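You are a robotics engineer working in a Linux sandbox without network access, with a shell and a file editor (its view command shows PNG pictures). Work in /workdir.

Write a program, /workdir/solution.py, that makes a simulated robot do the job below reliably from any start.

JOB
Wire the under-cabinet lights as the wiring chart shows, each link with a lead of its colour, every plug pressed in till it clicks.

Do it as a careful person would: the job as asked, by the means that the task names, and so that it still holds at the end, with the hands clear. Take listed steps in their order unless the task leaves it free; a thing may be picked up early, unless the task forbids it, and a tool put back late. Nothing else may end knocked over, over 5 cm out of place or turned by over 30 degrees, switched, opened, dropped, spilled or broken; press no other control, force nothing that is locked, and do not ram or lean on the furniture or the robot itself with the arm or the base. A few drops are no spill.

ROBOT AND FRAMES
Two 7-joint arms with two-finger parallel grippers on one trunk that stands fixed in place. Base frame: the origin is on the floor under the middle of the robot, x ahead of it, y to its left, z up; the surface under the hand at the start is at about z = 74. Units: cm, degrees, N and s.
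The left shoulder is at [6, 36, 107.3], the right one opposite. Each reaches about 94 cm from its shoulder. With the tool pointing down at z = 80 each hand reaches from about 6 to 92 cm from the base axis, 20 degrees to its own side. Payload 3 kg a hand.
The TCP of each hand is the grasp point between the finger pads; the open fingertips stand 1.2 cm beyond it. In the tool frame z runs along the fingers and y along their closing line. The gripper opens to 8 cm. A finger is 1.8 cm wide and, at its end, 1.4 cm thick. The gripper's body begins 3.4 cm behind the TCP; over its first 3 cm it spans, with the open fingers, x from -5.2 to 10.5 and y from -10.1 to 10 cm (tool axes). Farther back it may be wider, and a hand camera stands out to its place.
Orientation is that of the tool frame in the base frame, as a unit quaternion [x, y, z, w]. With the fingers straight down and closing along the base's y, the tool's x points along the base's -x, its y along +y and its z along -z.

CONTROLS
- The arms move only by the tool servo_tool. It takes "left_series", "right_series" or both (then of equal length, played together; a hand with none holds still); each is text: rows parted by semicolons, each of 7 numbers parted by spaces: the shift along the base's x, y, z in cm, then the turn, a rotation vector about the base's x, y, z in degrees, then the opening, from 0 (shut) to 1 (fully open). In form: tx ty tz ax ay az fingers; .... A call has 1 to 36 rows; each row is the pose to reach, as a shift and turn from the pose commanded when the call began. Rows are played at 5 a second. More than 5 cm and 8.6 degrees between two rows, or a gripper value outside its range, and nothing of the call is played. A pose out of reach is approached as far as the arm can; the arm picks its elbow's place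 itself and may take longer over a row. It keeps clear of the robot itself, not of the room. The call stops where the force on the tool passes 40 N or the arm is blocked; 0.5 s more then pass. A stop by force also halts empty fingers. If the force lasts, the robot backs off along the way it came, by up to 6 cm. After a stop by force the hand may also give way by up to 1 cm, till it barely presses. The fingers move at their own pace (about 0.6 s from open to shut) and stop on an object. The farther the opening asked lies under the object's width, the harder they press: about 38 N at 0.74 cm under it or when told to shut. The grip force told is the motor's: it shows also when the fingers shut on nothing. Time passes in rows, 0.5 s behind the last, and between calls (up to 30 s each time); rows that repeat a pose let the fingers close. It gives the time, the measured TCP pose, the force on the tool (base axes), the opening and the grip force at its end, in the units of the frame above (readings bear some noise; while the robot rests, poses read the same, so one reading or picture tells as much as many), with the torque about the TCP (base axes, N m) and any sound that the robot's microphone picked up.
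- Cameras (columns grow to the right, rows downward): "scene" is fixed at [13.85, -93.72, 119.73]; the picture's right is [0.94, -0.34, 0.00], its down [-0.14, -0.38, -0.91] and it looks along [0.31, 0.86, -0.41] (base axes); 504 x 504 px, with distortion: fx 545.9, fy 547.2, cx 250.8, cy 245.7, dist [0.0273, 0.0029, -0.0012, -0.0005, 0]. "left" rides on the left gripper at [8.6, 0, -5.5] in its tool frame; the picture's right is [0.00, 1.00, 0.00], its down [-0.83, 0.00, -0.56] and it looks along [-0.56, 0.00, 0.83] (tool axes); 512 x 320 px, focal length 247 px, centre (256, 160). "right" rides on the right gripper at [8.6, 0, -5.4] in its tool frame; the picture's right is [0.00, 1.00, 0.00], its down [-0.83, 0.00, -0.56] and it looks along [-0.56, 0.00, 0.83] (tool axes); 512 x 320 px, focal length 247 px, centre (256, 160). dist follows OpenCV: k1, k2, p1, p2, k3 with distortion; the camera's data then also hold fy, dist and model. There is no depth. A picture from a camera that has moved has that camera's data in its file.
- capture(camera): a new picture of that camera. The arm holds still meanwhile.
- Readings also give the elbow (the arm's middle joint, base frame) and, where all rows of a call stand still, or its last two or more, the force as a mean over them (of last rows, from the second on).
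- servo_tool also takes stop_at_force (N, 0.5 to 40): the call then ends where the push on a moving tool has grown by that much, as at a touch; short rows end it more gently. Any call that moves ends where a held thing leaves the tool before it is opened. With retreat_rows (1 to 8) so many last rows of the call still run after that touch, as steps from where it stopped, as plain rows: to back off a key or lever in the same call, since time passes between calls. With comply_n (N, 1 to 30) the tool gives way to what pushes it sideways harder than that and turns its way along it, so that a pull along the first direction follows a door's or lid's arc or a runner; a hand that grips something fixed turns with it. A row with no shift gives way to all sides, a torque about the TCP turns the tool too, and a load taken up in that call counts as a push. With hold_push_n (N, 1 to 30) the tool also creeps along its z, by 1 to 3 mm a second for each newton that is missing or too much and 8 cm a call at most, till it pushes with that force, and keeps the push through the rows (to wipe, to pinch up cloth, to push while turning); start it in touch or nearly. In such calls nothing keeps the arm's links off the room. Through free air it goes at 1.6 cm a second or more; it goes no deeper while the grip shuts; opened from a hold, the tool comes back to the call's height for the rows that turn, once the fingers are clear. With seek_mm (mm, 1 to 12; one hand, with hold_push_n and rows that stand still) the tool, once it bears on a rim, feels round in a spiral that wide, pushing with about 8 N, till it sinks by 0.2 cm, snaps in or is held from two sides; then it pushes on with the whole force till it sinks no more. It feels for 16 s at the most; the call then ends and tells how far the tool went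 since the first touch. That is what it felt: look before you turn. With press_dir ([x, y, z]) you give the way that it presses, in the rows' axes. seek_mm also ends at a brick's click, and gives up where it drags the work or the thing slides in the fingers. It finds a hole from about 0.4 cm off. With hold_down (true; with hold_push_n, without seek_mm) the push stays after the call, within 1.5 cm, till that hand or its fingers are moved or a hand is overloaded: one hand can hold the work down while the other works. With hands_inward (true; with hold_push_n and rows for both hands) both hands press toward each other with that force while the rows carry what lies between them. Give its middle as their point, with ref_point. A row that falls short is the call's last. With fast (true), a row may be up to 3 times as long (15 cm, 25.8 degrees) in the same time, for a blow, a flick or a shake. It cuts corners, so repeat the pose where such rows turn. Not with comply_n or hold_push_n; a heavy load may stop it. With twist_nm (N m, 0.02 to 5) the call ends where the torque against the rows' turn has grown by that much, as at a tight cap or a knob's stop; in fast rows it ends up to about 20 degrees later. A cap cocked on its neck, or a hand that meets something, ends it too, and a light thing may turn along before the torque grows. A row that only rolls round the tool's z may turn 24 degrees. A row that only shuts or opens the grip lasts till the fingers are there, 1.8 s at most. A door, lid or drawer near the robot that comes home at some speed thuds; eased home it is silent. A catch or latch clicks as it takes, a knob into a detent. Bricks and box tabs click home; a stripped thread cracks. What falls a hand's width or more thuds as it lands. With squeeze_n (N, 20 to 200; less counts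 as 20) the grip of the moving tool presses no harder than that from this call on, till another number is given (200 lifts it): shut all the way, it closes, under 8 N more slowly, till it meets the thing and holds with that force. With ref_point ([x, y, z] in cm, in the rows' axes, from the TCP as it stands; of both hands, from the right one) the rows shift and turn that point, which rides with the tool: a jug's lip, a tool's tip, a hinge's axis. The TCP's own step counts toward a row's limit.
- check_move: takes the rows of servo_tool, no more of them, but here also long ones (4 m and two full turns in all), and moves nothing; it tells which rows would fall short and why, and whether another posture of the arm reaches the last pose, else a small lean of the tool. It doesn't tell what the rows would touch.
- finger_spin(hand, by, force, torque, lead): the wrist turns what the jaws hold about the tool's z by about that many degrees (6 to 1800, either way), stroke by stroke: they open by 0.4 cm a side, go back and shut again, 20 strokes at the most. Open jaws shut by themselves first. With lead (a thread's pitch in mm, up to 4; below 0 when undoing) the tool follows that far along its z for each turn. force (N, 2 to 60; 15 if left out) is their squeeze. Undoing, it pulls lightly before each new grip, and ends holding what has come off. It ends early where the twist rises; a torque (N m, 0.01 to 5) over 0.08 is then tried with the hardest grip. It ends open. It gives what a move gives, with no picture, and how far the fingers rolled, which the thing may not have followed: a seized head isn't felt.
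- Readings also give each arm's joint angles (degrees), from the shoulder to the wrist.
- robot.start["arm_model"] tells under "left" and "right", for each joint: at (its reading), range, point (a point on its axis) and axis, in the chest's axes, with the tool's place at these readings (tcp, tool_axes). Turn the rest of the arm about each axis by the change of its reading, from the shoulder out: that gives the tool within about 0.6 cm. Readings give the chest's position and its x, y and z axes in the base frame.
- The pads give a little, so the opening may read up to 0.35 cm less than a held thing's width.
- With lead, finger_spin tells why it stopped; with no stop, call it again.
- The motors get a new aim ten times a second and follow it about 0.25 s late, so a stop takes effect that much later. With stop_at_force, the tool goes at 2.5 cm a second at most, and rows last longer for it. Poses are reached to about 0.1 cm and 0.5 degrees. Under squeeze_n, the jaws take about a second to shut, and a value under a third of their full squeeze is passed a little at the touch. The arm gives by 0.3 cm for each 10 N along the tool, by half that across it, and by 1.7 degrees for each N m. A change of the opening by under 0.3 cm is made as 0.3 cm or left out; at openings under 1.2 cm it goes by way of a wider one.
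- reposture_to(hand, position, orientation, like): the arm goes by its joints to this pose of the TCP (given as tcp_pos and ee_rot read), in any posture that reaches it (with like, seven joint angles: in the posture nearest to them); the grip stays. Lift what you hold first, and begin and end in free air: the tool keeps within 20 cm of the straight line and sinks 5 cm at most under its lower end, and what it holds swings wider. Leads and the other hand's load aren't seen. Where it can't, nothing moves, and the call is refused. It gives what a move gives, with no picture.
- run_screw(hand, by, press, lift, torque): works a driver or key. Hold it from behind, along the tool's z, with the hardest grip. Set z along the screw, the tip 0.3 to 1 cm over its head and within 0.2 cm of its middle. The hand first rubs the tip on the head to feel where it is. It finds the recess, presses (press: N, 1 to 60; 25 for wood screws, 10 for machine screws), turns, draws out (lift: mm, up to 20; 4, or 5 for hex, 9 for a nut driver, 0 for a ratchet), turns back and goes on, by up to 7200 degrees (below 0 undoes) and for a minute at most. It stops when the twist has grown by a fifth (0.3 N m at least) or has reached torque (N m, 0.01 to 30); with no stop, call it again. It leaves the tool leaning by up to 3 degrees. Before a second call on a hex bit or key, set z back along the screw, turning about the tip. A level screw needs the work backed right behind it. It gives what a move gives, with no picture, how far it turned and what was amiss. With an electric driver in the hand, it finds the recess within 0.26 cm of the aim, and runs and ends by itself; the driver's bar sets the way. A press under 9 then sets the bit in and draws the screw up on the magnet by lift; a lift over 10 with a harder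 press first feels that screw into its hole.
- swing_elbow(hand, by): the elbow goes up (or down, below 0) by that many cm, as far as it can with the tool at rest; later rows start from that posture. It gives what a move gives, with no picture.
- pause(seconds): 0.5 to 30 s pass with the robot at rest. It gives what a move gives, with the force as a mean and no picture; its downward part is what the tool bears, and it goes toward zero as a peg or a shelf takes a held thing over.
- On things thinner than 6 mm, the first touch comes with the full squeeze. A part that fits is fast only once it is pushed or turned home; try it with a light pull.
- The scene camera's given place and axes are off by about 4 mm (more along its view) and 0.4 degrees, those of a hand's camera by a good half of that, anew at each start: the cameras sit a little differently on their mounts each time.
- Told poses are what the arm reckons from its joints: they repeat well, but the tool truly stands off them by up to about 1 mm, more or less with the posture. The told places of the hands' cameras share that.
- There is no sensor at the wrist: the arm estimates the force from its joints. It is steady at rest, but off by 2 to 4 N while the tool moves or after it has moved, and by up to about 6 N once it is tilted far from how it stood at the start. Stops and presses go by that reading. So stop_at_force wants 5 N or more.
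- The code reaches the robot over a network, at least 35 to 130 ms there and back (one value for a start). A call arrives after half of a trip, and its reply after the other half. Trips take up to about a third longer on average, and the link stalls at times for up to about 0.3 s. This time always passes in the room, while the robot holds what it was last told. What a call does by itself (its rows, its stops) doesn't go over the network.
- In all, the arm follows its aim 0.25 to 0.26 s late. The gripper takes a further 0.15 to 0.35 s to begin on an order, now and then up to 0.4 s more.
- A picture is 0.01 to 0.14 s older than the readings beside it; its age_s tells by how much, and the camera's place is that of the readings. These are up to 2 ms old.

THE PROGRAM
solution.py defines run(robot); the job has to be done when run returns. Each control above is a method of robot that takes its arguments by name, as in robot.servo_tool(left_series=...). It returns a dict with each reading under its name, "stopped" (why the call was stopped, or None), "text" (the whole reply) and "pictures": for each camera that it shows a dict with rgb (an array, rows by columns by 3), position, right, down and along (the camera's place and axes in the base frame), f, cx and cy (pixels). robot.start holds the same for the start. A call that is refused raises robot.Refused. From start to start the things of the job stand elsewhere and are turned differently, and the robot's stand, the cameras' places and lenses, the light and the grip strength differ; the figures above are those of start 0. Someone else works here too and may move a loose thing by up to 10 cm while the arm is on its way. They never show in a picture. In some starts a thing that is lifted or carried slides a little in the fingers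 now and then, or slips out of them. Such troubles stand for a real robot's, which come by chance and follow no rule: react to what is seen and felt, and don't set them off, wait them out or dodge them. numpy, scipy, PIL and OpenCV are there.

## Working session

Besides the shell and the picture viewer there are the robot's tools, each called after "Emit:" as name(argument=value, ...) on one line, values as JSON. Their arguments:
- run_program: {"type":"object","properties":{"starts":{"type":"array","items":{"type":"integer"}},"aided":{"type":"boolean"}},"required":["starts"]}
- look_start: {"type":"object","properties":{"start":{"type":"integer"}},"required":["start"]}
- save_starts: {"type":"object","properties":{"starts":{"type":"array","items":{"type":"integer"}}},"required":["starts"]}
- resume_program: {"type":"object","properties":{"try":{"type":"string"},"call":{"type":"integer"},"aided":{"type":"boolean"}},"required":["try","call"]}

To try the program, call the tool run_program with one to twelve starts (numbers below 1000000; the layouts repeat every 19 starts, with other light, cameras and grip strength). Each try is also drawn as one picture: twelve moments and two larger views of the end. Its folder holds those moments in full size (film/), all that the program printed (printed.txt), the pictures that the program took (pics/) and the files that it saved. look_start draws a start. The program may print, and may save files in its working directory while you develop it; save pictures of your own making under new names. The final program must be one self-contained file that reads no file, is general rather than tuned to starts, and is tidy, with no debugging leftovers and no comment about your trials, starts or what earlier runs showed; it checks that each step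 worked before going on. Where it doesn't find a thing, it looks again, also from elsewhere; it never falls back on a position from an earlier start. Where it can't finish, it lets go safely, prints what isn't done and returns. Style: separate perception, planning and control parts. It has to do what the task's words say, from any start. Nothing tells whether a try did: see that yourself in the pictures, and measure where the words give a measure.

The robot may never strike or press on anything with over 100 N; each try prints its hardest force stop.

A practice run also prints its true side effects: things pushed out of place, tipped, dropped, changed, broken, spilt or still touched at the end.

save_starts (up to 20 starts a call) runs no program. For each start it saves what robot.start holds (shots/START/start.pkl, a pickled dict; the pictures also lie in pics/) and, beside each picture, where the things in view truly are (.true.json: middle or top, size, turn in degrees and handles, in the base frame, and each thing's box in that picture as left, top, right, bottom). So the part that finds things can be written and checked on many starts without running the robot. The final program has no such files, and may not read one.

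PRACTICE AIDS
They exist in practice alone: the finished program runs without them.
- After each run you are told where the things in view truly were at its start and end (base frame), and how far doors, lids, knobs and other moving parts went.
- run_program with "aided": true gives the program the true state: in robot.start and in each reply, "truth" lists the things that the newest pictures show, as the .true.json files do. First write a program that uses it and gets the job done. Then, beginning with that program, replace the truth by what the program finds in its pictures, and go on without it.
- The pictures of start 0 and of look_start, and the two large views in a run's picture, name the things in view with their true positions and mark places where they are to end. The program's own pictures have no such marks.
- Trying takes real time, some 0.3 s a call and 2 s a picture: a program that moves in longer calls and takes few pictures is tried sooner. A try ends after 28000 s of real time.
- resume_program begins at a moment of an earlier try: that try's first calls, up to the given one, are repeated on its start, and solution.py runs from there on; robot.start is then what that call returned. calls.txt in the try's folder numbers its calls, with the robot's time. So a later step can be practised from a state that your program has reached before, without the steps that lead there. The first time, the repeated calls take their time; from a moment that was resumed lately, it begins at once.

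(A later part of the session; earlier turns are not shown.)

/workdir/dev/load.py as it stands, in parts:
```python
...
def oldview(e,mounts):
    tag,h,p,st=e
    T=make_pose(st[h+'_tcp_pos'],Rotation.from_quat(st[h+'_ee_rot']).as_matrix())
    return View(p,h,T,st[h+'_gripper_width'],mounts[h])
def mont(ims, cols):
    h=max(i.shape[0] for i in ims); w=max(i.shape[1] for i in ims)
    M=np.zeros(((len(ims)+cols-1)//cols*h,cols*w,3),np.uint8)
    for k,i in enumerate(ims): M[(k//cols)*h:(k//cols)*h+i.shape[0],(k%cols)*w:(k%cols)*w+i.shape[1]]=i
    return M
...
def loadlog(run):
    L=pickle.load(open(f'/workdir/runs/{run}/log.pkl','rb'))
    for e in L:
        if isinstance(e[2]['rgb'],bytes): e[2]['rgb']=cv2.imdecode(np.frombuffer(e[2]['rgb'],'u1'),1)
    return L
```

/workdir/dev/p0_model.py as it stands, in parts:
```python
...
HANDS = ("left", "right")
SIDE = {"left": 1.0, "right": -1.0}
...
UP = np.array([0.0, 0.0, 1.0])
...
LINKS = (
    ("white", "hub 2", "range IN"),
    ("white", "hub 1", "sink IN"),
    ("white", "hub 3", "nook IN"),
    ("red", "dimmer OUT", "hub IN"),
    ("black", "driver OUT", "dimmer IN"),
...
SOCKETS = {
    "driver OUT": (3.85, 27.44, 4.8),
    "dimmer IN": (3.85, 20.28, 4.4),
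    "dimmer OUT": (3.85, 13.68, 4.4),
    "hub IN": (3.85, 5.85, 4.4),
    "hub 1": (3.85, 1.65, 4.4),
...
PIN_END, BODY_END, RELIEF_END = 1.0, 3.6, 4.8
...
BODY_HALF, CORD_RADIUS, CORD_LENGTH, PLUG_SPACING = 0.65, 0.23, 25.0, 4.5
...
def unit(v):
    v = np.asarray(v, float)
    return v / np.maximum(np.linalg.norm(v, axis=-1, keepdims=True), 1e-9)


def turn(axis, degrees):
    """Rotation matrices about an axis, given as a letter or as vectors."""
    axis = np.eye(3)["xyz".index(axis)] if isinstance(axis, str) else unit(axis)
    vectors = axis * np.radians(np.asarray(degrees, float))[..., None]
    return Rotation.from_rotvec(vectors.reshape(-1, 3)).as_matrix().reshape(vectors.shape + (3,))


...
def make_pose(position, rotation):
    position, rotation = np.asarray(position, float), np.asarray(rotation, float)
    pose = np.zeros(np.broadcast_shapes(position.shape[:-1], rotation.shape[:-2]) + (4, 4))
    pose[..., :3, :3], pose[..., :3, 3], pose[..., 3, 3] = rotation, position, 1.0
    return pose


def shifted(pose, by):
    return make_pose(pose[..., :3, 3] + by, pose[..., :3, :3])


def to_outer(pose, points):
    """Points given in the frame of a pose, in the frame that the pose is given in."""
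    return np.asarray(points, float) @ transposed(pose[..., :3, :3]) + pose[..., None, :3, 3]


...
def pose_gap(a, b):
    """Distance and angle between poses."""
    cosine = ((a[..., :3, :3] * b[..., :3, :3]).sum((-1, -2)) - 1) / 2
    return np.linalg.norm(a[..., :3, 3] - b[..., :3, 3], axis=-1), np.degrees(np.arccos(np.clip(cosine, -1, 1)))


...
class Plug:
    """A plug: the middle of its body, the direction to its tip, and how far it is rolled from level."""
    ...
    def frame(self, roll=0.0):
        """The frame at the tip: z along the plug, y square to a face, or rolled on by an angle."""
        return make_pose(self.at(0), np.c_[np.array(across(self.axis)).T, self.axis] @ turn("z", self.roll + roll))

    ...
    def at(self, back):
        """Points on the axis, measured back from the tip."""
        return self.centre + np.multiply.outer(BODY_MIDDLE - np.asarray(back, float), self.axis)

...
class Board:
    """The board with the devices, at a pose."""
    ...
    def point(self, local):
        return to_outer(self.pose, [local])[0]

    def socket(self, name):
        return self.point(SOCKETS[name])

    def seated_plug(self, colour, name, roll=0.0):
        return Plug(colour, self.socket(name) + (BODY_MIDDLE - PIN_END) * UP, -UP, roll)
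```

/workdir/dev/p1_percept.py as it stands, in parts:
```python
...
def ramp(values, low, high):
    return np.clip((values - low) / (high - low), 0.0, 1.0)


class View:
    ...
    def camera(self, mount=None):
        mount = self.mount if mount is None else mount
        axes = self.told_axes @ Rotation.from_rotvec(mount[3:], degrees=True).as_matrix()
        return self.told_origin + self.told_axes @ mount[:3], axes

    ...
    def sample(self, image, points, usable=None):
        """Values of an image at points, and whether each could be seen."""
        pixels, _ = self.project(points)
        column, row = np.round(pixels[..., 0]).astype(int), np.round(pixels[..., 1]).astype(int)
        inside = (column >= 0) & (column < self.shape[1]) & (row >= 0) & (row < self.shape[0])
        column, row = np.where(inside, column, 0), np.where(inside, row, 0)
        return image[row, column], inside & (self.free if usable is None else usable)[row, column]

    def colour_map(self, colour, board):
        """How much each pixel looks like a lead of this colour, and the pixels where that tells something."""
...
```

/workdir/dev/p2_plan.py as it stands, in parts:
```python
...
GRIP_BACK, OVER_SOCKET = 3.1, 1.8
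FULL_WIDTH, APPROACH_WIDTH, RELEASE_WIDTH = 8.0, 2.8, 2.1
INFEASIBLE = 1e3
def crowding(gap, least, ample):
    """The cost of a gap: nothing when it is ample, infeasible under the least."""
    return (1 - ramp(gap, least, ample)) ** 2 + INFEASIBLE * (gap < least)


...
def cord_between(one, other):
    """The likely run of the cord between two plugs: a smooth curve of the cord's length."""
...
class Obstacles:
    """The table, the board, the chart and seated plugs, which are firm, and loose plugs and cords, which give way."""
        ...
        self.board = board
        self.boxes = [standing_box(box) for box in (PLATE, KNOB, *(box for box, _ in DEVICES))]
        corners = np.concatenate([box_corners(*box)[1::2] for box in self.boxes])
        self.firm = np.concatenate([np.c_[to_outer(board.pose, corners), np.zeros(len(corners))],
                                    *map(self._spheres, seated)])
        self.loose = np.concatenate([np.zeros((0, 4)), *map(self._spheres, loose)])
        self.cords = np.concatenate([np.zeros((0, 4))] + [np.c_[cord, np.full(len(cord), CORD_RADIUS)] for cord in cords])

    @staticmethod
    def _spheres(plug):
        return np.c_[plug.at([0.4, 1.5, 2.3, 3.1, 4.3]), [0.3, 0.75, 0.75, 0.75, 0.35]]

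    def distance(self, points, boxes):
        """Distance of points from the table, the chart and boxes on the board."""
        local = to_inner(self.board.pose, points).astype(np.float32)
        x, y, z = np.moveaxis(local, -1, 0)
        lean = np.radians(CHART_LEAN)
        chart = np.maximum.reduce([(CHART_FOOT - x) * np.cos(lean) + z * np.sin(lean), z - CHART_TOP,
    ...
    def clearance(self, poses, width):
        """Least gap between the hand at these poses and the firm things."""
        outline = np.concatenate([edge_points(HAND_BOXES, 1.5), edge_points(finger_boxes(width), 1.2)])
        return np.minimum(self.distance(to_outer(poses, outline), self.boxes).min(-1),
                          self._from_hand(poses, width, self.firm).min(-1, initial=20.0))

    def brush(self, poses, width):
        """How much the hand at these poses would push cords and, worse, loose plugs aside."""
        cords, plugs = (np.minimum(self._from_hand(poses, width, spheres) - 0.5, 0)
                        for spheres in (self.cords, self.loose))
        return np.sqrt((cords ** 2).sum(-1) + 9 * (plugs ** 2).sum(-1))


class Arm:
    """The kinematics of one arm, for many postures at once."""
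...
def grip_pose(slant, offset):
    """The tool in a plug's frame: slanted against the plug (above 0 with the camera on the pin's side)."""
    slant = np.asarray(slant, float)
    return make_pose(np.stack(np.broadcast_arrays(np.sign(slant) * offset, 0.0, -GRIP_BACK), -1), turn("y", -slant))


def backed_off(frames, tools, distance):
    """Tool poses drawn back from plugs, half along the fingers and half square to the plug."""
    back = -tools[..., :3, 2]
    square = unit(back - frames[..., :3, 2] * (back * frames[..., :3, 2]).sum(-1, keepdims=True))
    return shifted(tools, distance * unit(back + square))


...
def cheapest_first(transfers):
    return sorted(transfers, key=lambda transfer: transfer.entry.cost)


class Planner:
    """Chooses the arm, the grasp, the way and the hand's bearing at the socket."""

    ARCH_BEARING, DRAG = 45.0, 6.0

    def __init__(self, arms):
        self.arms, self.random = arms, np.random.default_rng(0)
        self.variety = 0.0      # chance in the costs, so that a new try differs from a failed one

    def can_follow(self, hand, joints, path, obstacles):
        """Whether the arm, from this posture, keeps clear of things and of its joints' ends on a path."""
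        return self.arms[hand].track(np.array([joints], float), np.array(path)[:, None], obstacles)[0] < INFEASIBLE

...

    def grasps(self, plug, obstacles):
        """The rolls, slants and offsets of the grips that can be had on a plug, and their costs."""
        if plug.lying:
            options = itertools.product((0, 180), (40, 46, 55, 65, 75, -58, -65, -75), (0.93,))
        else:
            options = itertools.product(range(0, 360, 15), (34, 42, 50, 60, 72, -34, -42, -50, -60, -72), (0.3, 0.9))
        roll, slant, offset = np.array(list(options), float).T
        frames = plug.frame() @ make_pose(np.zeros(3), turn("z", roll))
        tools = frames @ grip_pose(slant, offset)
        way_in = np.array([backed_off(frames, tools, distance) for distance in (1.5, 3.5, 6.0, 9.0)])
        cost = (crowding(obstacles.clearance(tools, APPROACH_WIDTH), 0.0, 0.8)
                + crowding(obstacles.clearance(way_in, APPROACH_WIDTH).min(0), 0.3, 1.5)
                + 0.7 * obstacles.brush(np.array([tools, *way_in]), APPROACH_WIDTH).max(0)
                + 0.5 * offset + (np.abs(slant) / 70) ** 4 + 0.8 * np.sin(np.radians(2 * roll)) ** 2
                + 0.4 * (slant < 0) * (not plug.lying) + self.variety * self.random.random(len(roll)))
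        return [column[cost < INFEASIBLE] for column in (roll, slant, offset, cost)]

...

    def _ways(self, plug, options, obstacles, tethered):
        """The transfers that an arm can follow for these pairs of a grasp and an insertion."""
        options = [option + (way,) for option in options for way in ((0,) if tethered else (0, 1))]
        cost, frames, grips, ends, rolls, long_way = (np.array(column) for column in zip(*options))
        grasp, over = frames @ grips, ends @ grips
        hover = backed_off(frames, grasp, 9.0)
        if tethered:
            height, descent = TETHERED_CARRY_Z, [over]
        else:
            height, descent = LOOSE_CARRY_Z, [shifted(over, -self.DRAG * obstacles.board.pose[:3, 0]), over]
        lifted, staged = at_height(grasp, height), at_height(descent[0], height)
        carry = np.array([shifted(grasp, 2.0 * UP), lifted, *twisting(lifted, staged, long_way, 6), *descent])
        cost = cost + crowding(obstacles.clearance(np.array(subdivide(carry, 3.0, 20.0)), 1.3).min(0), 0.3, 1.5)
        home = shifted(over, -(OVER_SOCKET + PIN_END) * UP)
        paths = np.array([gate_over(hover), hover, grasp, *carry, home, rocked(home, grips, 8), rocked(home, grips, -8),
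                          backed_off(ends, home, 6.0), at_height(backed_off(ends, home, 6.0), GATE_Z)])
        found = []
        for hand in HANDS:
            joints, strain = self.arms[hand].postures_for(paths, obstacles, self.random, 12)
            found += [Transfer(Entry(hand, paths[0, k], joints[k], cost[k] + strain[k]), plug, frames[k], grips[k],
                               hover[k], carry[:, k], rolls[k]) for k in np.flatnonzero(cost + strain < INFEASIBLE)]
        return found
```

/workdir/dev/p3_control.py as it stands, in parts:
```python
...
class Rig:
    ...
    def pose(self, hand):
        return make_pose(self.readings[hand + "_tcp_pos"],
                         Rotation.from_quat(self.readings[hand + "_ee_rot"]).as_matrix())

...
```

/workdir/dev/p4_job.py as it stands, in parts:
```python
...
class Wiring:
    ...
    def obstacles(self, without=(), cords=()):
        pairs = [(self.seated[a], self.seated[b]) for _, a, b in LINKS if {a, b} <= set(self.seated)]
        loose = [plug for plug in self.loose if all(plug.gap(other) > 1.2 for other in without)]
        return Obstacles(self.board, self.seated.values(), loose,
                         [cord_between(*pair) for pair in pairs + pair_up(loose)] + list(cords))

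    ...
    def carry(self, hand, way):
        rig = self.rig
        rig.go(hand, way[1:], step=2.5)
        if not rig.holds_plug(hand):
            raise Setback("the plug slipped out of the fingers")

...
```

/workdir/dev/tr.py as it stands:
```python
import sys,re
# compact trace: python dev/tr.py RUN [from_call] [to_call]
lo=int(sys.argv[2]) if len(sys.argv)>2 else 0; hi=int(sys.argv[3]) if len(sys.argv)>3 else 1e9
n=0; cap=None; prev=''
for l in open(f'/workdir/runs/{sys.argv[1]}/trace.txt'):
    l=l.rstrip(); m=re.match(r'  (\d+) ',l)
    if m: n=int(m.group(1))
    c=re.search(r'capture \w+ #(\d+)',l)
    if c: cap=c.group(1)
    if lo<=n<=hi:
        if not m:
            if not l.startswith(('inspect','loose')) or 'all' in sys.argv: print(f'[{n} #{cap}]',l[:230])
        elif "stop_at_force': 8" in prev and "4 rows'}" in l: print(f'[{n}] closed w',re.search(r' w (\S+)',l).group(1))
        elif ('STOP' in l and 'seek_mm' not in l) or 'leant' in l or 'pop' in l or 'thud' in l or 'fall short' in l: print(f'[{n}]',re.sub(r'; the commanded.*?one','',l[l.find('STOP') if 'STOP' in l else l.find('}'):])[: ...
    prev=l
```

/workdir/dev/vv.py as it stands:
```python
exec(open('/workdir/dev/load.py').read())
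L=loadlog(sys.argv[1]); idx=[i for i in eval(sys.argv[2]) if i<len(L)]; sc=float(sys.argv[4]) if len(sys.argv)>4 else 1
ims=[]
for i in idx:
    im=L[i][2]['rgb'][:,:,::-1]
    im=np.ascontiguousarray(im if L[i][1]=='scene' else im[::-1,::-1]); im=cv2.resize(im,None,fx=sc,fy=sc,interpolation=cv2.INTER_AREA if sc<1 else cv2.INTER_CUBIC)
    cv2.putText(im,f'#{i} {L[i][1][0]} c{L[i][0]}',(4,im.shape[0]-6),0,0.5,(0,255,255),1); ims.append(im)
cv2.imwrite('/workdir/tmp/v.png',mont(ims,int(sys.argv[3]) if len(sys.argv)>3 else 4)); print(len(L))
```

```bash
cd /workdir && mkdir -p dev/old/v010 && cp dev/p*.py dev/old/v010/ && python - <<'E'
import re
p='dev/p2_plan.py'; s=open(p).read()
old=s[s.index('    def grasps(self, plug, obstacles):'):s.index('    def _ways(self')]
new='''    def grasps(self, plug, obstacles, slants):
        """The rolls, slants and offsets of the grips that can be had on a plug, and their costs.

        A grip by two edges holds as well as one by two faces, but has to lie nearer to the middle of the pads.
        """
        rolls = (0, 180) if plug.lying else range(0, 360, 15)
        roll, slant = np.array(list(itertools.product(rolls, slants)), float).T
        edgewise = np.sin(np.radians(2 * roll)) ** 2
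        offset = np.where(edgewise > 0.5, 0.55, 0.93)
        frames = plug.frame() @ make_pose(np.zeros(3), turn("z", roll))
        tools = frames @ grip_pose(slant, offset)
        way_in = np.array([backed_off(frames, tools, distance) for distance in (1.5, 3.5, 6.0, 9.0)])
        cost = (crowding(obstacles.clearance(tools, APPROACH_WIDTH), 0.0, 0.8)
                + crowding(obstacles.clearance(way_in, APPROACH_WIDTH).min(0), 0.3, 1.5)
                + 0.7 * obstacles.brush(np.array([tools, *way_in]), APPROACH_WIDTH).max(0)
                + 0.4 * edgewise + np.array([slants[key] for key in slant]) + self.chance(len(roll)))
        return [column[cost < INFEASIBLE] for column in (roll, slant, offset, cost)]

    def insertions(self, seated, slant, offset, obstacles):
        """The rolls and frames of a plug over its socket, and their costs for this grip."""
        rolls = np.arange(0, 360, 10.0)
        frames = seated.frame() @ make_pose([0.0, 0.0, -PIN_END - OVER_SOCKET], turn("z", rolls))
        home = shifted(frames @ grip_pose(slant, offset), -(OVER_SOCKET + PIN_END) * UP)
        away = backed_off(frames, home, 4.0)
        cost = (crowding(obstacles.clearance(home, RELEASE_WIDTH), 0.2, 1.2)
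                + crowding(obstacles.clearance(away, RELEASE_WIDTH), 0.3, 1.5)
                + 0.15 * obstacles.brush(home, RELEASE_WIDTH)
                + 0.6 * (1 + np.sign(slant) * frames[:, :3, 0] @ obstacles.board.pose[:3, 0]))
        return rolls, frames, cost + self.chance(len(rolls))

    def landing(self, seated, rolls, obstacles):
        """The costs of rolls of a lead's first plug, by where its cord arches and lets the other plug land."""
        front = -obstacles.board.pose[:3, 0]
        arch = (seated.frame()[:3, :3] @ turn("z", rolls))[:, :, 1]
        places = seated.centre + self.ARCH_SPAN * arch + 1.5 * front
        gaps = np.linalg.norm(places[:, None, :2] - obstacles.loose[:, :2], axis=-1).min(1, initial=10.0)
        return 4 * (arch @ front - np.sin(np.radians(self.ARCH_BEARING))) ** 2 + 1 - ramp(gaps, 1.5, 4.5)

    def transfers(self, plug, socket, at_plug, at_socket, tethered):
        """Ways to bring a plug over a socket, best first. The cord of a loose lead bends toward its plug's y."""
        seated, by_grip, options = at_plug.board.seated_plug(plug.colour, socket), {}, []
        slants = self.LYING_SLANTS if plug.lying else self.UPRIGHT_SLANTS
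        for roll, slant, offset, grasp_cost in zip(*self.grasps(plug, at_plug, slants)):
            if (slant, offset) not in by_grip:
                by_grip[slant, offset] = self.insertions(seated, slant, offset, at_socket)
            rolls, ends, cost = by_grip[slant, offset]
            rolls = rolls - roll
            if tethered:
                cost = cost + grasp_cost + (pose_gap(plug.frame(roll), ends)[1] / 130) ** 2
            else:
                cost = cost + grasp_cost + self.landing(seated, rolls, at_socket)
            options += [(cost[k], plug.frame(roll), grip_pose(slant, offset), ends[k], rolls[k])
                        for k in np.argsort(cost)[:12 if plug.lying else 4] if cost[k] < INFEASIBLE]
        return self._best_ways(plug, options, at_socket, tethered)

    def relocations(self, plug, at_plug, at_table):
        """Ways to lay a loose lead out in free room before the board, best first."""
        board, options = at_plug.board, []
        places = [Plug(plug.colour, board.point((x, y, BODY_HALF + 0.1)), board.pose[:3, :3] @ turn("z", bearing)[:, 0])
                  for x, y, bearing in itertools.product((-6, -10), range(-30, 31, 5), (-30, 0, 30))]
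        crowds = [1 - ramp(at_table.room_around(place.at([0, 4, 8, 12, 16])), 2, 8) for place in places]
        crowds = 3 * np.array(crowds) + [abs(place.centre[1]) / 40 for place in places] + self.chance(len(places))
        for roll, slant, offset, grasp_cost in zip(*self.grasps(plug, at_plug, self.STEEP_SLANTS)):
            for k in np.argsort(crowds)[:6 if plug.lying else 2]:
                end = shifted(places[k].frame(180 * (slant < 0)), (OVER_SOCKET + PIN_END) * UP)
                options.append((grasp_cost + crowds[k], plug.frame(roll), grip_pose(slant, offset), end, 0.0))
        return self._best_ways(plug, options, at_table, False)

    def _best_ways(self, plug, options, obstacles, tethered):
        options, found = sorted(options, key=lambda option: option[0]), []
        for first in range(0, min(len(options), 200), 40):
            if len(found) < 6 or found[0].entry.cost > options[first][0] + 1.5:
                found = cheapest_first(found + self._ways(plug, options[first:first + 40], obstacles, tethered))
        return found

'''
s=s.replace(old,new)
s=s.replace('''    ARCH_BEARING, DRAG = 45.0, 6.0
''','''    ARCH_BEARING, ARCH_SPAN, DRAG = 45.0, 7.5, 6.0

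    # Slants of the hand against a plug, with their costs. The cord of a raised plug is apt to catch on the camera.
    LYING_SLANTS = {40: 0.1, 46: 0.2, 55: 0.4, 65: 0.7, 75: 1.3, -58: 0.5, -65: 0.7, -75: 1.3}
    UPRIGHT_SLANTS = {28: 1.0, 34: 0.3, 42: 0.1, 50: 0.0, 60: 0.4, 72: 1.1, -34: 4.0, -50: 3.0, -60: 1.2, -72: 1.5}
    STEEP_SLANTS = {50: 0.2, 70: 0.0, 90: 0.0, 110: 0.3, -70: 0.2, -90: 0.0, -110: 0.3}
''')
s=s.replace('''    def can_follow(self''','''    def chance(self, count):
        return self.variety * self.random.random(count)

    def can_follow(self''')
s=s.replace('''    @staticmethod
    def _from_hand(''','''    def room_around(self, points):
        """Least distance of points from loose plugs and cords."""
        things = np.concatenate([self.loose, self.cords])
        return np.linalg.norm(points[:, None] - things[:, :3], axis=-1).min(initial=20.0)

    @staticmethod
    def _from_hand(''')
s=s.replace("return np.sqrt((cords ** 2).sum(-1) + 9 * (plugs ** 2).sum(-1))","return np.sqrt((cords ** 2).sum(-1) + 25 * (plugs ** 2).sum(-1))")
s=s.replace("FULL_WIDTH, APPROACH_WIDTH, RELEASE_WIDTH = 8.0, 2.8, 2.1","FULL_WIDTH, APPROACH_WIDTH, RELEASE_WIDTH = 8.0, 2.9, 2.2")
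open(p,'w').write(s)
E
cat > tmp/t10.py <<'E'
exec(open('/workdir/dev/load.py').read())
s=pickle.load(open('shots/0/start.pkl','rb'))
chest=make_pose(s['chest position'],np.array(s['chest axes']).T)
arms={h:Arm(s['arm_model'][h],chest,SIDE[h]) for h in HANDS}
pl=Planner(arms)
def show(T,n=2):
    for x in T[:n]: print('     ',x.entry.hand,'%.2f'%x.entry.cost,'slant %.0f'%np.degrees(np.arctan2(-x.grip[0, 2], x.grip[2, 2])),x.grip[0,3],'grasp z',x.hover[:3,2],'y',x.hover[:3,1],'end z',x.carry[-1][:3,2])
for bx,by in eval(sys.argv[1]):
  b=Board(bx,by,74,0); seated={}
  for col,a,c in LINKS[:2]:
    cords=[cord_between(seated[u],seated[v]) for _,u,v in LINKS if u in seated and v in seated]
    for sg in (1,-1):
      for dx,tilt in ((-5.3,47),(-7.5,54)):
        seated[a]=b.seated_plug(col,a)
        h=unit([-.75,-.65*sg,0]) if dx>-6 else unit([-.88,-.47*sg,0])
        f=Plug(col,b.socket(a)+[dx,5.5*sg,0],h*np.sin(np.radians(tilt))-UP*np.cos(np.radians(tilt)),45 if dx>-6 else -33*sg); f.centre[2]=75.6
        t=time.time(); T=pl.transfers(f,c,Obstacles(b,seated.values(),[],cords+[cord_between(seated[a],f)[:-2]]),Obstacles(b,seated.values(),[],cords),True)
        print(bx,by,c,'side',sg,dx,len(T),'%.1fs'%(time.time()-t),end=''); show(T,1)
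    seated[c]=b.seated_plug(col,c)
E
(python tmp/t10.py "[(50,-9),(50,11)]" > tmp/a.txt & python tmp/t10.py "[(65,-4),(58,5)]" > tmp/b.txt; wait); cat tmp/a.txt tmp/b.txt
```

```text
50 -9 range IN side 1 -5.3 31 1.7s      left 3.67 slant 34 0.93 grasp z [-0.03 -0.39 -0.92] y [-0.31  0.88 -0.37] end z [ 0.56  0.   -0.83]
50 -9 range IN side 1 -7.5 13 1.7s      left 3.95 slant 34 0.55 grasp z [-0.21 -0.4  -0.89] y [-0.18  0.91 -0.37] end z [ 0.53  0.19 -0.83]
50 -9 range IN side -1 -5.3 22 1.8s      left 3.73 slant 34 0.93 grasp z [-0.03  0.39 -0.92] y [0.31 0.88 0.37] end z [ 0.56  0.   -0.83]
50 -9 range IN side -1 -7.5 22 2.0s      right 4.18 slant 34 0.55 grasp z [-0.21  0.4  -0.89] y [0.18 0.91 0.37] end z [ 0.55 -0.1  -0.83]
50 -9 sink IN side 1 -5.3 34 1.8s      right 3.73 slant 34 0.93 grasp z [ 0.   -0.52 -0.85] y [-0.1   0.85 -0.52] end z [ 0.55 -0.1  -0.83]
50 -9 sink IN side 1 -7.5 31 1.9s      right 4.18 slant 34 0.55 grasp z [-0.21 -0.4  -0.89] y [-0.18  0.91 -0.37] end z [ 0.55 -0.1  -0.83]
50 -9 sink IN side -1 -5.3 34 1.7s      right 3.85 slant 34 0.93 grasp z [ 0.    0.52 -0.85] y [0.1  0.85 0.52] end z [ 0.55 -0.1  -0.83]
50 -9 sink IN side -1 -7.5 16 1.6s      right 4.21 slant 34 0.55 grasp z [-0.21  0.4  -0.89] y [0.18 0.91 0.37] end z [ 0.55 -0.1  -0.83]
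50 11 range IN side 1 -5.3 36 1.9s      right 3.69 slant 34 0.93 grasp z [-0.03 -0.39 -0.92] y [-0.31  0.88 -0.37] end z [ 0.56  0.   -0.83]
50 11 range IN side 1 -7.5 16 1.8s      left 3.95 slant 34 0.55 grasp z [-0.21 -0.4  -0.89] y [-0.18  0.91 -0.37] end z [ 0.53  0.19 -0.83]
50 11 range IN side -1 -5.3 39 2.0s      right 3.79 slant 34 0.93 grasp z [-0.03  0.39 -0.92] y [0.31 0.88 0.37] end z [ 0.56  0.   -0.83]
50 11 range IN side -1 -7.5 40 2.1s      left 3.93 slant 34 0.55 grasp z [-0.21  0.4  -0.89] y [0.18 0.91 0.37] end z [ 0.53  0.19 -0.83]
50 11 sink IN side 1 -5.3 20 1.8s      left 3.72 slant 34 0.93 grasp z [ 0.   -0.52 -0.85] y [-0.1   0.85 -0.52] end z [ 0.55 -0.1  -0.83]
50 11 sink IN side 1 -7.5 14 1.8s      left 4.57 slant 34 0.55 grasp z [-0.21 -0.4  -0.89] y [-0.18  0.91 -0.37] end z [ 0.19 -0.53 -0.83]
50 11 sink IN side -1 -5.3 28 1.9s      right 3.66 slant 34 0.93 grasp z [ 0.    0.52 -0.85] y [0.1  0.85 0.52] end z [ 0.55 -0.1  -0.83]
50 11 sink IN side -1 -7.5 11 1.6s      right 4.20 slant 34 0.55 grasp z [-0.21  0.4  -0.89] y [0.18 0.91 0.37] end z [ 0.55 -0.1  -0.83]
65 -4 range IN side 1 -5.3 34 1.7s      left 3.68 slant 34 0.93 grasp z [ 0.   -0.52 -0.85] y [-0.1   0.85 -0.52] end z [ 0.56  0.   -0.83]
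65 -4 range IN side 1 -7.5 14 1.7s      left 4.07 slant 34 0.55 grasp z [-0.21 -0.4  -0.89] y [-0.18  0.91 -0.37] end z [ 0.55 -0.1  -0.83]
65 -4 range IN side -1 -5.3 19 1.7s      right 3.74 slant 34 0.93 grasp z [-0.03  0.39 -0.92] y [0.31 0.88 0.37] end z [ 0.56  0.   -0.83]
65 -4 range IN side -1 -7.5 20 1.9s      right 4.07 slant 34 0.55 grasp z [-0.21  0.4  -0.89] y [0.18 0.91 0.37] end z [ 0.55 -0.1  -0.83]
65 -4 sink IN side 1 -5.3 38 1.9s      left 3.65 slant 34 0.93 grasp z [ 0.   -0.52 -0.85] y [-0.1   0.85 -0.52] end z [ 0.55 -0.1  -0.83]
65 -4 sink IN side 1 -7.5 26 1.8s      left 4.20 slant 34 0.55 grasp z [-0.21 -0.4  -0.89] y [-0.18  0.91 -0.37] end z [ 0.55 -0.1  -0.83]
65 -4 sink IN side -1 -5.3 26 1.7s      right 3.59 slant 34 0.93 grasp z [-0.03  0.39 -0.92] y [0.31 0.88 0.37] end z [ 0.55 -0.1  -0.83]
65 -4 sink IN side -1 -7.5 10 1.6s      right 4.19 slant 34 0.55 grasp z [-0.21  0.4  -0.89] y [0.18 0.91 0.37] end z [ 0.55 -0.1  -0.83]
58 5 range IN side 1 -5.3 39 1.9s      left 3.63 slant 34 0.93 grasp z [-0.03 -0.39 -0.92] y [-0.31  0.88 -0.37] end z [ 0.56  0.   -0.83]
58 5 range IN side 1 -7.5 16 1.8s      left 3.95 slant 34 0.55 grasp z [-0.21 -0.4  -0.89] y [-0.18  0.91 -0.37] end z [ 0.53  0.19 -0.83]
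58 5 range IN side -1 -5.3 40 2.0s      right 3.66 slant 34 0.93 grasp z [-0.03  0.39 -0.92] y [0.31 0.88 0.37] end z [ 0.56  0.   -0.83]
58 5 range IN side -1 -7.5 40 2.1s      left 3.93 slant 34 0.55 grasp z [-0.21  0.4  -0.89] y [0.18 0.91 0.37] end z [ 0.53  0.19 -0.83]
58 5 sink IN side 1 -5.3 25 1.9s      left 3.64 slant 34 0.93 grasp z [ 0.   -0.52 -0.85] y [-0.1   0.85 -0.52] end z [ 0.55 -0.1  -0.83]
58 5 sink IN side 1 -7.5 20 1.8s      left 4.44 slant 34 0.55 grasp z [-0.21 -0.4  -0.89] y [-0.18  0.91 -0.37] end z [ 0.55  0.1  -0.83]
58 5 sink IN side -1 -5.3 38 1.9s      right 3.61 slant 34 0.93 grasp z [-0.03  0.39 -0.92] y [0.31 0.88 0.37] end z [ 0.55 -0.1  -0.83]
58 5 sink IN side -1 -7.5 14 1.6s      right 4.20 slant 34 0.55 grasp z [-0.21  0.4  -0.89] y [0.18 0.91 0.37] end z [ 0.55 -0.1  -0.83]
```

```bash
cd /workdir && grep -c "heard: pop" runs/010_start*/trace.txt; python dev/tr.py 010_start25 165 240 all | cut -c1-190 | grep -v "^.* loose"; grep -B3 "heard: pop" runs/010_start25/trace.txt | cut -c1-260
```

```text
runs/010_start19/trace.txt:0
runs/010_start20/trace.txt:0
runs/010_start22/trace.txt:0
runs/010_start23/trace.txt:0
runs/010_start25/trace.txt:1
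runs/010_start29/trace.txt:0
[166 #46] free [([-1.2, -3.2, 1.5], [-0.53, 0.53, -0.66], 44, 0.98), ([-2.5, -5.0, 1.0], [-0.54, 0.74, -0.4], 10, 0.98), ([3.8, 1.7, 5.9], [0.04, 0.02, 1.0], 117, 0.69), ([-0.1, -4.2, 8.7], 
[166 #46] truth white barrel plug [48.8, 7.8, 75.7] yaw 81.0 tilt 47 | err [ 0.03  0.01 -0.02] mine az 135 tilt 49
[169 #46] transfer right 4.7 slant -42 offset -0.9 droll 75 grasp z [ 0.12  0.37 -0.92] end z [ 0.51 -0.43 -0.74] 16
[171 #47] hover [ 0.04 -0.01 -0.03] [ 0.04 -0.01 -0.03] 0.92 0.68 1.0
[171 #47] truth white barrel plug [48.8, 7.8, 75.7] yaw 81.0 tilt 47 | err [ 0.06  0.   -0.05] mine az 134 tilt 46
[173] STOP stopped in row 6 (right hand): the force on the tool changed by as much as was asked; the commanded pose now lies on the row's line, as far along as the tool got
[174] closed w 3.38
[176 #47] SETBACK something is in the fingers' way
[177 #48] ===== ('white', 'hub 1', 'sink IN') True
[187 #52] free [([-2.7, -4.8, 0.8], [-0.59, 0.77, -0.25], 19, 0.98), ([-1.4, -2.3, 1.3], [-0.52, 0.59, -0.62], 35, 0.98), ([4.0, 1.7, 5.7], [0.03, -0.02, -1.0], -3, 0.87), ([12.3, 3.9, 9.2],
[187 #52] truth white barrel plug [53.9, 12.6, 79.8] yaw 60.0 tilt 1 | err [0.07 0.12 0.07] mine az -31 tilt 2
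[191 #52] transfer left 3.15 slant 34 offset 0.9 droll 0 grasp z [ 0.52 -0.27 -0.81] end z [ 0.55 -0.1  -0.83] 40
[193 #53] hover [-0.08 -0.02  0.05] [-0.02 -0.01 -0.  ] 0.84 0.74 1.0
[193 #53] truth white barrel plug [53.9, 12.6, 79.8] yaw 60.0 tilt 1 | err [-0.01  0.1   0.12] mine az -73 tilt 1
[196] closed w 1.22
[197] } t=416/581 [60.92, 18.13, 82.81] w 1.22 F [0.9, -3.6, -3.0] q [98, 76, -71, 129, 122, 43, -58]  heard: pop
[199 #54] seek 0.0 [ 0.04  0.07 -2.86] radial -0.0 True
[219 #60] inspect hub 2 0.74 3.6 [0.01 0.07 0.21]
[219 #60] inspect hub 1 -0.01 4.0 [ 0.09 -0.11 -0.31]
[219 #60] inspect sink IN 0.73 1.2 [0.04 0.21 0.24]
[219 #60] ===== ('white', 'hub 1', 'sink IN') True
[230 #64] free [([-2.8, -4.7, 1.2], [-0.6, 0.75, -0.28], 25, 0.99), ([-0.8, 0.0, 1.9], [-0.56, 0.15, -0.81], -5, 0.95), ([11.8, -3.9, 9.5], [-0.22, -0.97, -0.02], 13, 0.37)]
[230 #64] truth white barrel plug [49.2, 11.0, 76.0] yaw 78.0 tilt 35 | err [0.03 0.05 0.05] mine az 165 tilt 36
[234 #64] transfer right 1.96 slant -42 offset -0.9 droll 0 grasp z [ 0.12  0.02 -0.99] end z [ 0.67  0.   -0.74] 56
[236 #65] hover [0.   0.04 0.05] [ 0.01 -0.01 -0.01] 0.93 0.8 1.0
[236 #65] truth white barrel plug [49.2, 11.0, 76.0] yaw 78.0 tilt 35 | err [0.03 0.09 0.1 ] mine az 166 tilt 35
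[239] closed w 1.22
  194 servo_tool {'left_series': '4 rows'} t=409/568 [50.73, 14.37, 81.96] w 2.83 F [1.5, -3.8, -2.7] q [114, 70, -72, 144, 131, 50, -78] 
  195 servo_tool {'left_series': '6 rows', 'stop_at_force': 8} t=410/570 [53.14, 13.15, 80.57] w 2.83 F [0.2, -3.0, -2.3] q [109, 73, -70, 138, 132, 50, -76] 
  196 servo_tool {'left_series': '4 rows'} t=412/572 [53.13, 13.14, 80.58] w 1.22 F [0.1, -3.3, -2.3] q [110, 73, -70, 138, 132, 50, -76] 
  197 servo_tool {'left_series': '13 rows'} t=416/581 [60.92, 18.13, 82.81] w 1.22 F [0.9, -3.6, -3.0] q [98, 76, -71, 129, 122, 43, -58]  heard: pop
```

```bash
cd /workdir && python dev/vv.py 010_start25 "[49,50,51,52]" 2 1.3
```

```text
320
```

View /workdir/tmp/v.png

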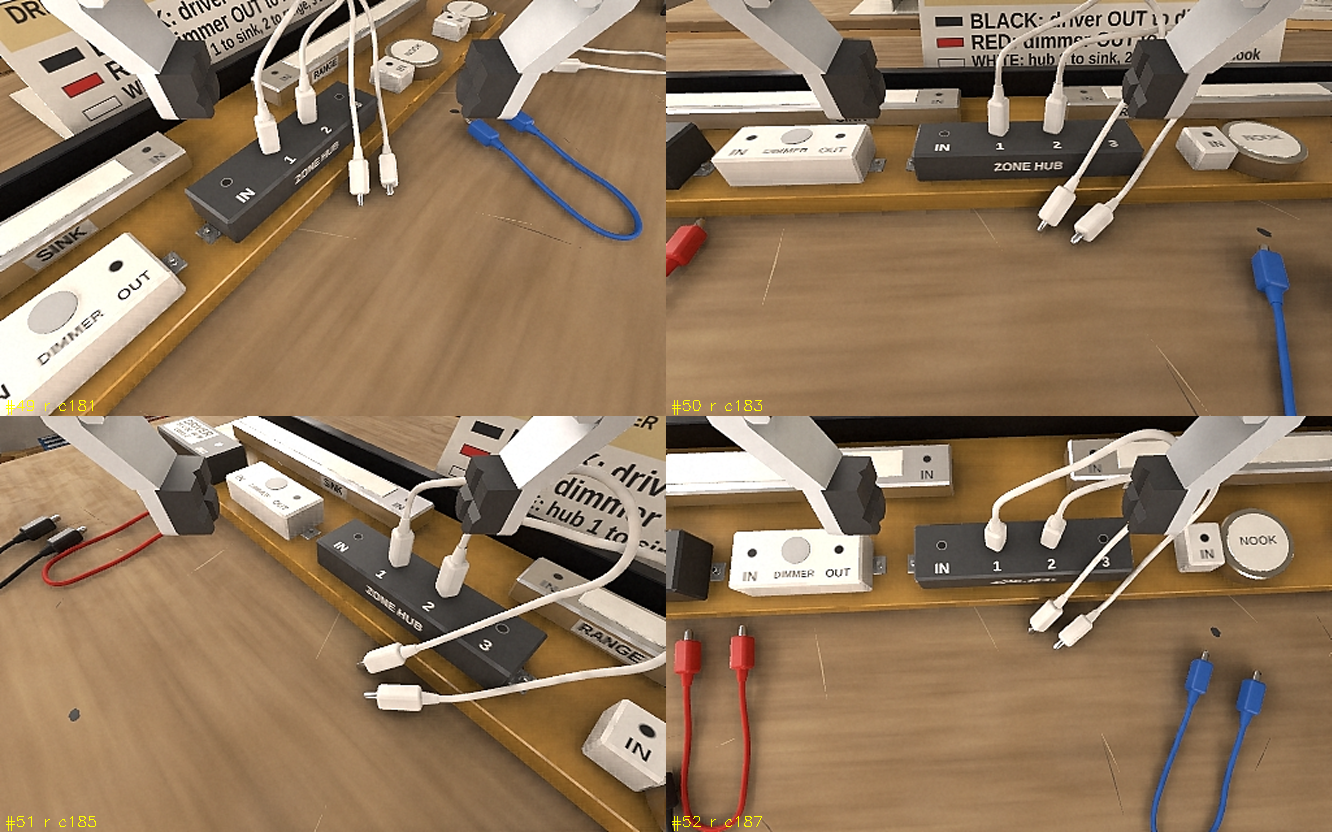

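```bash
cd /workdir && grep -h "^loose" runs/010_start29/trace.txt | cut -c1-420 | awk '!s[$0]++' | head -4; python dev/tr.py 010_start29 270 345 | grep -v "^.* truth" | cut -c1-170; python dev/vv.py 010_start29 "[9,10,71,72,73,74,75,76,77]" 3 0.85
```

```text
loose [('white', [61.7, -6.7], 0.99), ('white', [61.2, -26.5], 0.99), ('white', [61.3, -11.4], 0.99), ('white', [59.5, 1.2], 0.97), ('white', [57.6, 5.1], 0.96), ('white', [58.6, -30.3], 0.95), ('red', [51.3, 17.2], 0.99), ('red', [51.9, 21.6], 0.99), ('red', [42.3, 23.6], 0.68), ('black', [50.1, 28.8], 0.96), ('black', [48.6, 32.3], 0.94), ('blue', [51.9, -15.8], 0.97), ('blue', [31.1, 41.3], 0.93), ('blue', [31.3, 
loose [('white', [59.1, 4.4], 0.88), ('white', [60.8, -2.3], 0.75), ('black', [64.1, 15.1], 0.78), ('black', [58.5, 12.9], 0.75), ('blue', [51.9, -15.7], 0.98), ('blue', [53.1, -11.4], 0.97), ('blue', [31.5, 42.0], 0.92), ('blue', [31.8, 53.4], 0.76), ('blue', [31.8, 46.6], 0.75), ('blue', [32.0, -4.4], 0.75)]
[272 #76] ===== ('red', 'dimmer OUT', 'hub IN') False
[275 #76] transfer right 3.34 slant -58 offset -0.93 droll 0 grasp z [ 0.52 -0.11 -0.85] end z [ 0.73 -0.42 -0.53] 57
[277 #77] hover [-0.02  0.06 -0.  ] [0.   0.02 0.  ] 0.91 0.91 1.0
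[280] closed w 1.19
[284 #78] seek 0.0 [-0.11  0.2  -2.54] radial -0.18 True
[287 #78] ===== ('red', 'dimmer OUT', 'hub IN') False
[298 #82] free [([-5.6, 16.2, 0.7], [-0.41, 0.9, -0.16], 9, 0.97)]
[302 #82] transfer right 3.88 slant -72 offset -0.9 droll 15 grasp z [ 0.03  0.18 -0.98] end z [ 0.94 -0.17 -0.31] 5
[304 #83] hover [-0.05  0.    0.07] [ 0.   -0.   -0.01] 0.93 0.78 1.0
[307] closed w 1.19
[310 #84] seek 0.0 [-0.03  0.07 -2.19] radial -0.04 False
[311 #84] rock -5.0 False
[312 #84] rock -10.0 False
[313 #84] rock -15.0 False
[314 #84] rock 5.0 True
[317 #84] ===== ('black', 'driver OUT', 'dimmer IN') False
[322 #84] transfer right 4.46 slant 46 offset 0.93 droll 0 grasp z [ 0.62  0.32 -0.72] end z [ 0.55  0.46 -0.69] 26
[324 #85] hover [ 0.02  0.01 -0.  ] [-0.  0.  0.] -0.0 -0.0 1.0
[324 #85] SETBACK the plug is no longer where it was
[325 #86] ===== ('black', 'driver OUT', 'dimmer IN') True
347
```

View /workdir/tmp/v.png

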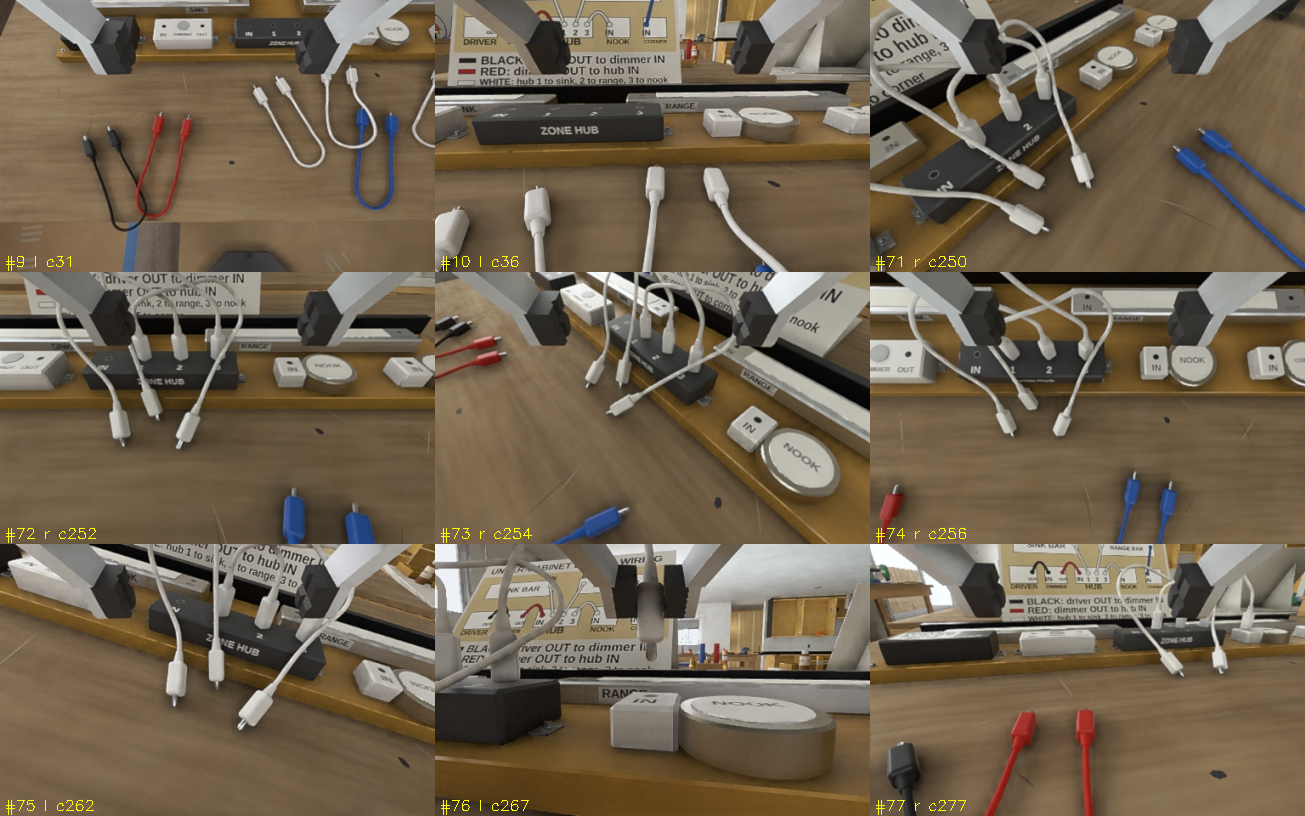

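```bash
cd /workdir && sed -n '1338,1350p' runs/010_start25/trace.txt | cut -c1-250; tail -3 runs/010_start25/calls.txt | cut -c1-200; python - <<'E'
exec(open('/workdir/dev/load.py').read())
pl=Planner({}); b=Board(0,0,74,0)
for s in SOCKETS:
    ob=Obstacles(b,[b.seated_plug('w',k) for k in SOCKETS if k!=s]); out=[]
    for sl in (28,34,42,50,-60):
        rolls=np.arange(0,360,10.); fr=b.seated_plug('w',s).frame()@make_pose(np.zeros(3),turn('z',rolls))
        out.append(int((ob.clearance(fr@grip_pose(sl,0.93),RELEASE_WIDTH)>0.2).sum()))
    print(s,out,end='; ')
E
```

```text
  1084 check_move {'right_series': '4 rows'} every row is in reach
  1085 servo_tool {'right_series': '4 rows'} t=2069/2592 [45.52, -11.54, 93.92] w 8.0 F [1.7, 0.7, 0.5] q [-49, -51, 88, 144, 57, 47, 22] 
  1086 capture right #317
  1087 servo_tool {'right_series': '7 rows'} t=2071/2594 [47.61, -12.36, 95.25] w 8.0 F [1.4, 0.2, 0.4] q [-54, -32, 85, 141, 46, 45, -28] 
  1088 capture right #318
  1089 servo_tool {'right_series': '7 rows'} t=2074/2596 [44.22, 11.86, 93.15] w 8.0 F [1.0, 1.3, -3.3] q [-57, -60, 102, 113, 52, 56, 44] 
  1090 capture right #319
  1091 servo_tool {'right_series': '4 rows'} t=2075/2599 [44.19, 11.85, 106.02] w 8.0 F [0.7, -0.2, -2.2] q [-53, -55, 89, 108, 44, 68, 45] 
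  REFUSED reposture_to {'hand': 'right', 'position': [32.0, -62.0, 112.0], 'orientation': [0.4, 0.9, 0.0, 0.0], 'like': [-45.0, -25.0, 0.0, 140.0, 0.0, 60.0, 0.0]} it found no way there; nothing moved
  1092 reposture_to {'hand': 'right', 'position': [32.0, -62.0, 112.0], 'orientation': [0.4, 0.9, 0.0, 0.0], 'like': [-45.0, -25.0, 0.0, 140.0, 0.0, 60.0, 0.0]} t=2079/2602 [32.04, -61.98, 111.95] w 8.0 F [1.3, 1.1, -1.3] q [-46, -34, 1, 144, 0, 70, 
1090 2073.7 s capture
1091 2075.3 s servo_tool
1092 2078.8 s reposture_to
driver OUT [35, 35, 19, 12, 19]; dimmer IN [20, 12, 3, 1, 12]; dimmer OUT [17, 10, 6, 1, 8]; hub IN [25, 14, 5, 4, 4]; hub 1 [13, 8, 1, 3, 3]; hub 2 [15, 10, 1, 3, 3]; hub 3 [25, 19, 7, 5, 4]; nook IN [30, 20, 11, 9, 9]; corner IN [35, 27, 19, 13, 11]; sink IN [8, 6, 1, 0, 0]; range IN [9, 7, 0, 0, 0]; range OUT [23, 20, 9, 7, 6]; 
```

```bash
cd /workdir && cat > tmp/t11.py <<'E'
exec(open('/workdir/dev/load.py').read())
def presence(views, board, plug):
    values=[]
    for view in views:
        likeness, usable = view.colour_map(plug.colour, board)
        sideways = unit(np.cross(plug.axis, plug.centre - view.camera()[0]))
        points = plug.at(np.arange(1.6, 4.7, 0.3))[:, None] + np.multiply.outer([-0.25, 0.0, 0.25], sideways)
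        samples, seen = view.sample(likeness, points, usable)
        values += list(samples.max(1)[seen.all(1)])
    return (np.mean(values) if values else -1), len(values)
for run in sys.argv[1:]:
    L=loadlog(run); tr=open(f'runs/{run}/trace.txt').read()
    b=Board(*map(float,re.search(r'board \[(.*?)\]',tr)[1].split()))
    mm=re.search(r"board .*'left': array\((\[.*?\])\), 'right': array\((\[.*?\])\)",tr); mounts={'left':np.array(eval(mm[1])),'right':np.array(eval(mm[2]))}
    V=[oldview(e,mounts) for e in L if e[1]!='scene'][-6:]
    print(run,' '.join('%s %.2f/%d'%((s.replace(' ',''),)+presence(V,b,b.seated_plug(c,s))) for c,*ss in LINKS for s in ss))
E
python tmp/t11.py 010_start19 010_start20 010_start22 010_start23 010_start25 010_start29; tail -n2 runs/010_start2[259]/printed.txt | cut -c1-100;  grep -h "Not done" runs/010_start2[259]/printed.txt
```

```text
010_start19 hub2 1.00/33 rangeIN 1.00/30 hub1 1.00/39 sinkIN 0.99/31 hub3 1.00/37 nookIN 1.00/9 dimmerOUT 1.00/55 hubIN 1.00/51 driverOUT 0.98/13 dimmerIN 1.00/33 cornerIN 1.00/33 rangeOUT 0.95/42
010_start20 hub2 1.00/33 rangeIN 1.00/31 hub1 1.00/40 sinkIN 1.00/32 hub3 1.00/37 nookIN 1.00/9 dimmerOUT 1.00/55 hubIN 1.00/48 driverOUT 0.99/12 dimmerIN 1.00/33 cornerIN 1.00/33 rangeOUT 0.99/42
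010_start22 hub2 1.00/33 rangeIN 0.29/30 hub1 1.00/40 sinkIN 0.06/31 hub3 1.00/38 nookIN 1.00/8 dimmerOUT 1.00/55 hubIN 1.00/51 driverOUT 1.00/12 dimmerIN 1.00/33 cornerIN 0.98/33 rangeOUT 0.00/44
010_start23 hub2 0.99/32 rangeIN 0.99/32 hub1 1.00/39 sinkIN 1.00/32 hub3 0.98/36 nookIN 0.98/8 dimmerOUT 1.00/55 hubIN 1.00/50 driverOUT 0.92/13 dimmerIN 1.00/33 cornerIN 0.97/33 rangeOUT 0.99/42
010_start25 hub2 0.99/25 rangeIN 0.31/23 hub1 0.98/43 sinkIN 0.97/9 hub3 0.96/29 nookIN 0.95/11 dimmerOUT 1.00/33 hubIN 1.00/33 driverOUT -1.00/0 dimmerIN 0.01/17 cornerIN 0.93/33 rangeOUT 0.96/33
010_start29 hub2 1.00/33 rangeIN 0.16/31 hub1 1.00/39 sinkIN 0.10/30 hub3 1.00/36 nookIN 1.00/9 dimmerOUT 1.00/55 hubIN 1.00/52 driverOUT 0.97/13 dimmerIN 0.01/33 cornerIN 1.00/33 rangeOUT 0.97/44
==> runs/010_start22/printed.txt <==
Not done: the white link between hub 1 and sink IN.
Not done: the blue link between corner IN and range OUT.

==> runs/010_start25/printed.txt <==
Not done: the white link between hub 2 and range IN.
Not done: the black link between driver OUT and dimmer IN.

==> runs/010_start29/printed.txt <==
Not done: the white link between hub 1 and sink IN.
Not done: the black link between driver OUT and dimmer IN.
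Not done: the white link between hub 2 and range IN.
Not done: the white link between hub 1 and sink IN.
Not done: the blue link between corner IN and range OUT.
Not done: the white link between hub 2 and range IN.
Not done: the black link between driver OUT and dimmer IN.
Not done: the white link between hub 2 and range IN.
Not done: the white link between hub 1 and sink IN.
Not done: the black link between driver OUT and dimmer IN.
```

```bash
cd /workdir && cat > tmp/t12.py <<'E'
exec(open('/workdir/dev/load.py').read())
ims=[]
for run in sys.argv[1:]:
    L=loadlog(run); tr=open(f'runs/{run}/trace.txt').read()
    b=Board(*map(float,re.search(r'board \[(.*?)\]',tr)[1].split())); mounts={h:np.zeros(6) for h in HANDS}
    n=int(re.findall(r'#(\d+)',tr[:tr.index('board [')])[-1])
    V=[oldview(e,mounts) for e in L[:n+1] if e[1]!='scene']
    xs,ys=np.meshgrid(np.arange(6,-42,-0.2),np.arange(65,-65,-0.2),indexing='ij'); G=to_outer(b.pose,np.c_[xs.ravel(),ys.ravel(),0*xs.ravel()+.3]).reshape(xs.shape+(3,))
    im=np.zeros(xs.shape+(3,),np.uint8); best=np.full(xs.shape,1e9)
    for v in V:
        c,s=v.sample(v.rgb,G); d=np.linalg.norm((G-v.camera()[0])[...,:2],axis=-1)+1e9*~s; m=d<best; im[m]=c[m]; best[m]=d[m]
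    im=np.ascontiguousarray(im[:,:,::-1])
    for x in (-20,-30): cv2.line(im,(0,int((6-x)*5)),(25,int((6-x)*5)),(0,255,0),1)
    cv2.putText(im,run+str(b.place[:2].round()),(30,232),0,0.5,(0,255,255),1); ims.append(im)
cv2.imwrite('tmp/v.png',mont(ims,2))
E
python tmp/t12.py 010_start19 010_start20 010_start22 010_start23 010_start25 010_start29
```

```text
(no output)
```

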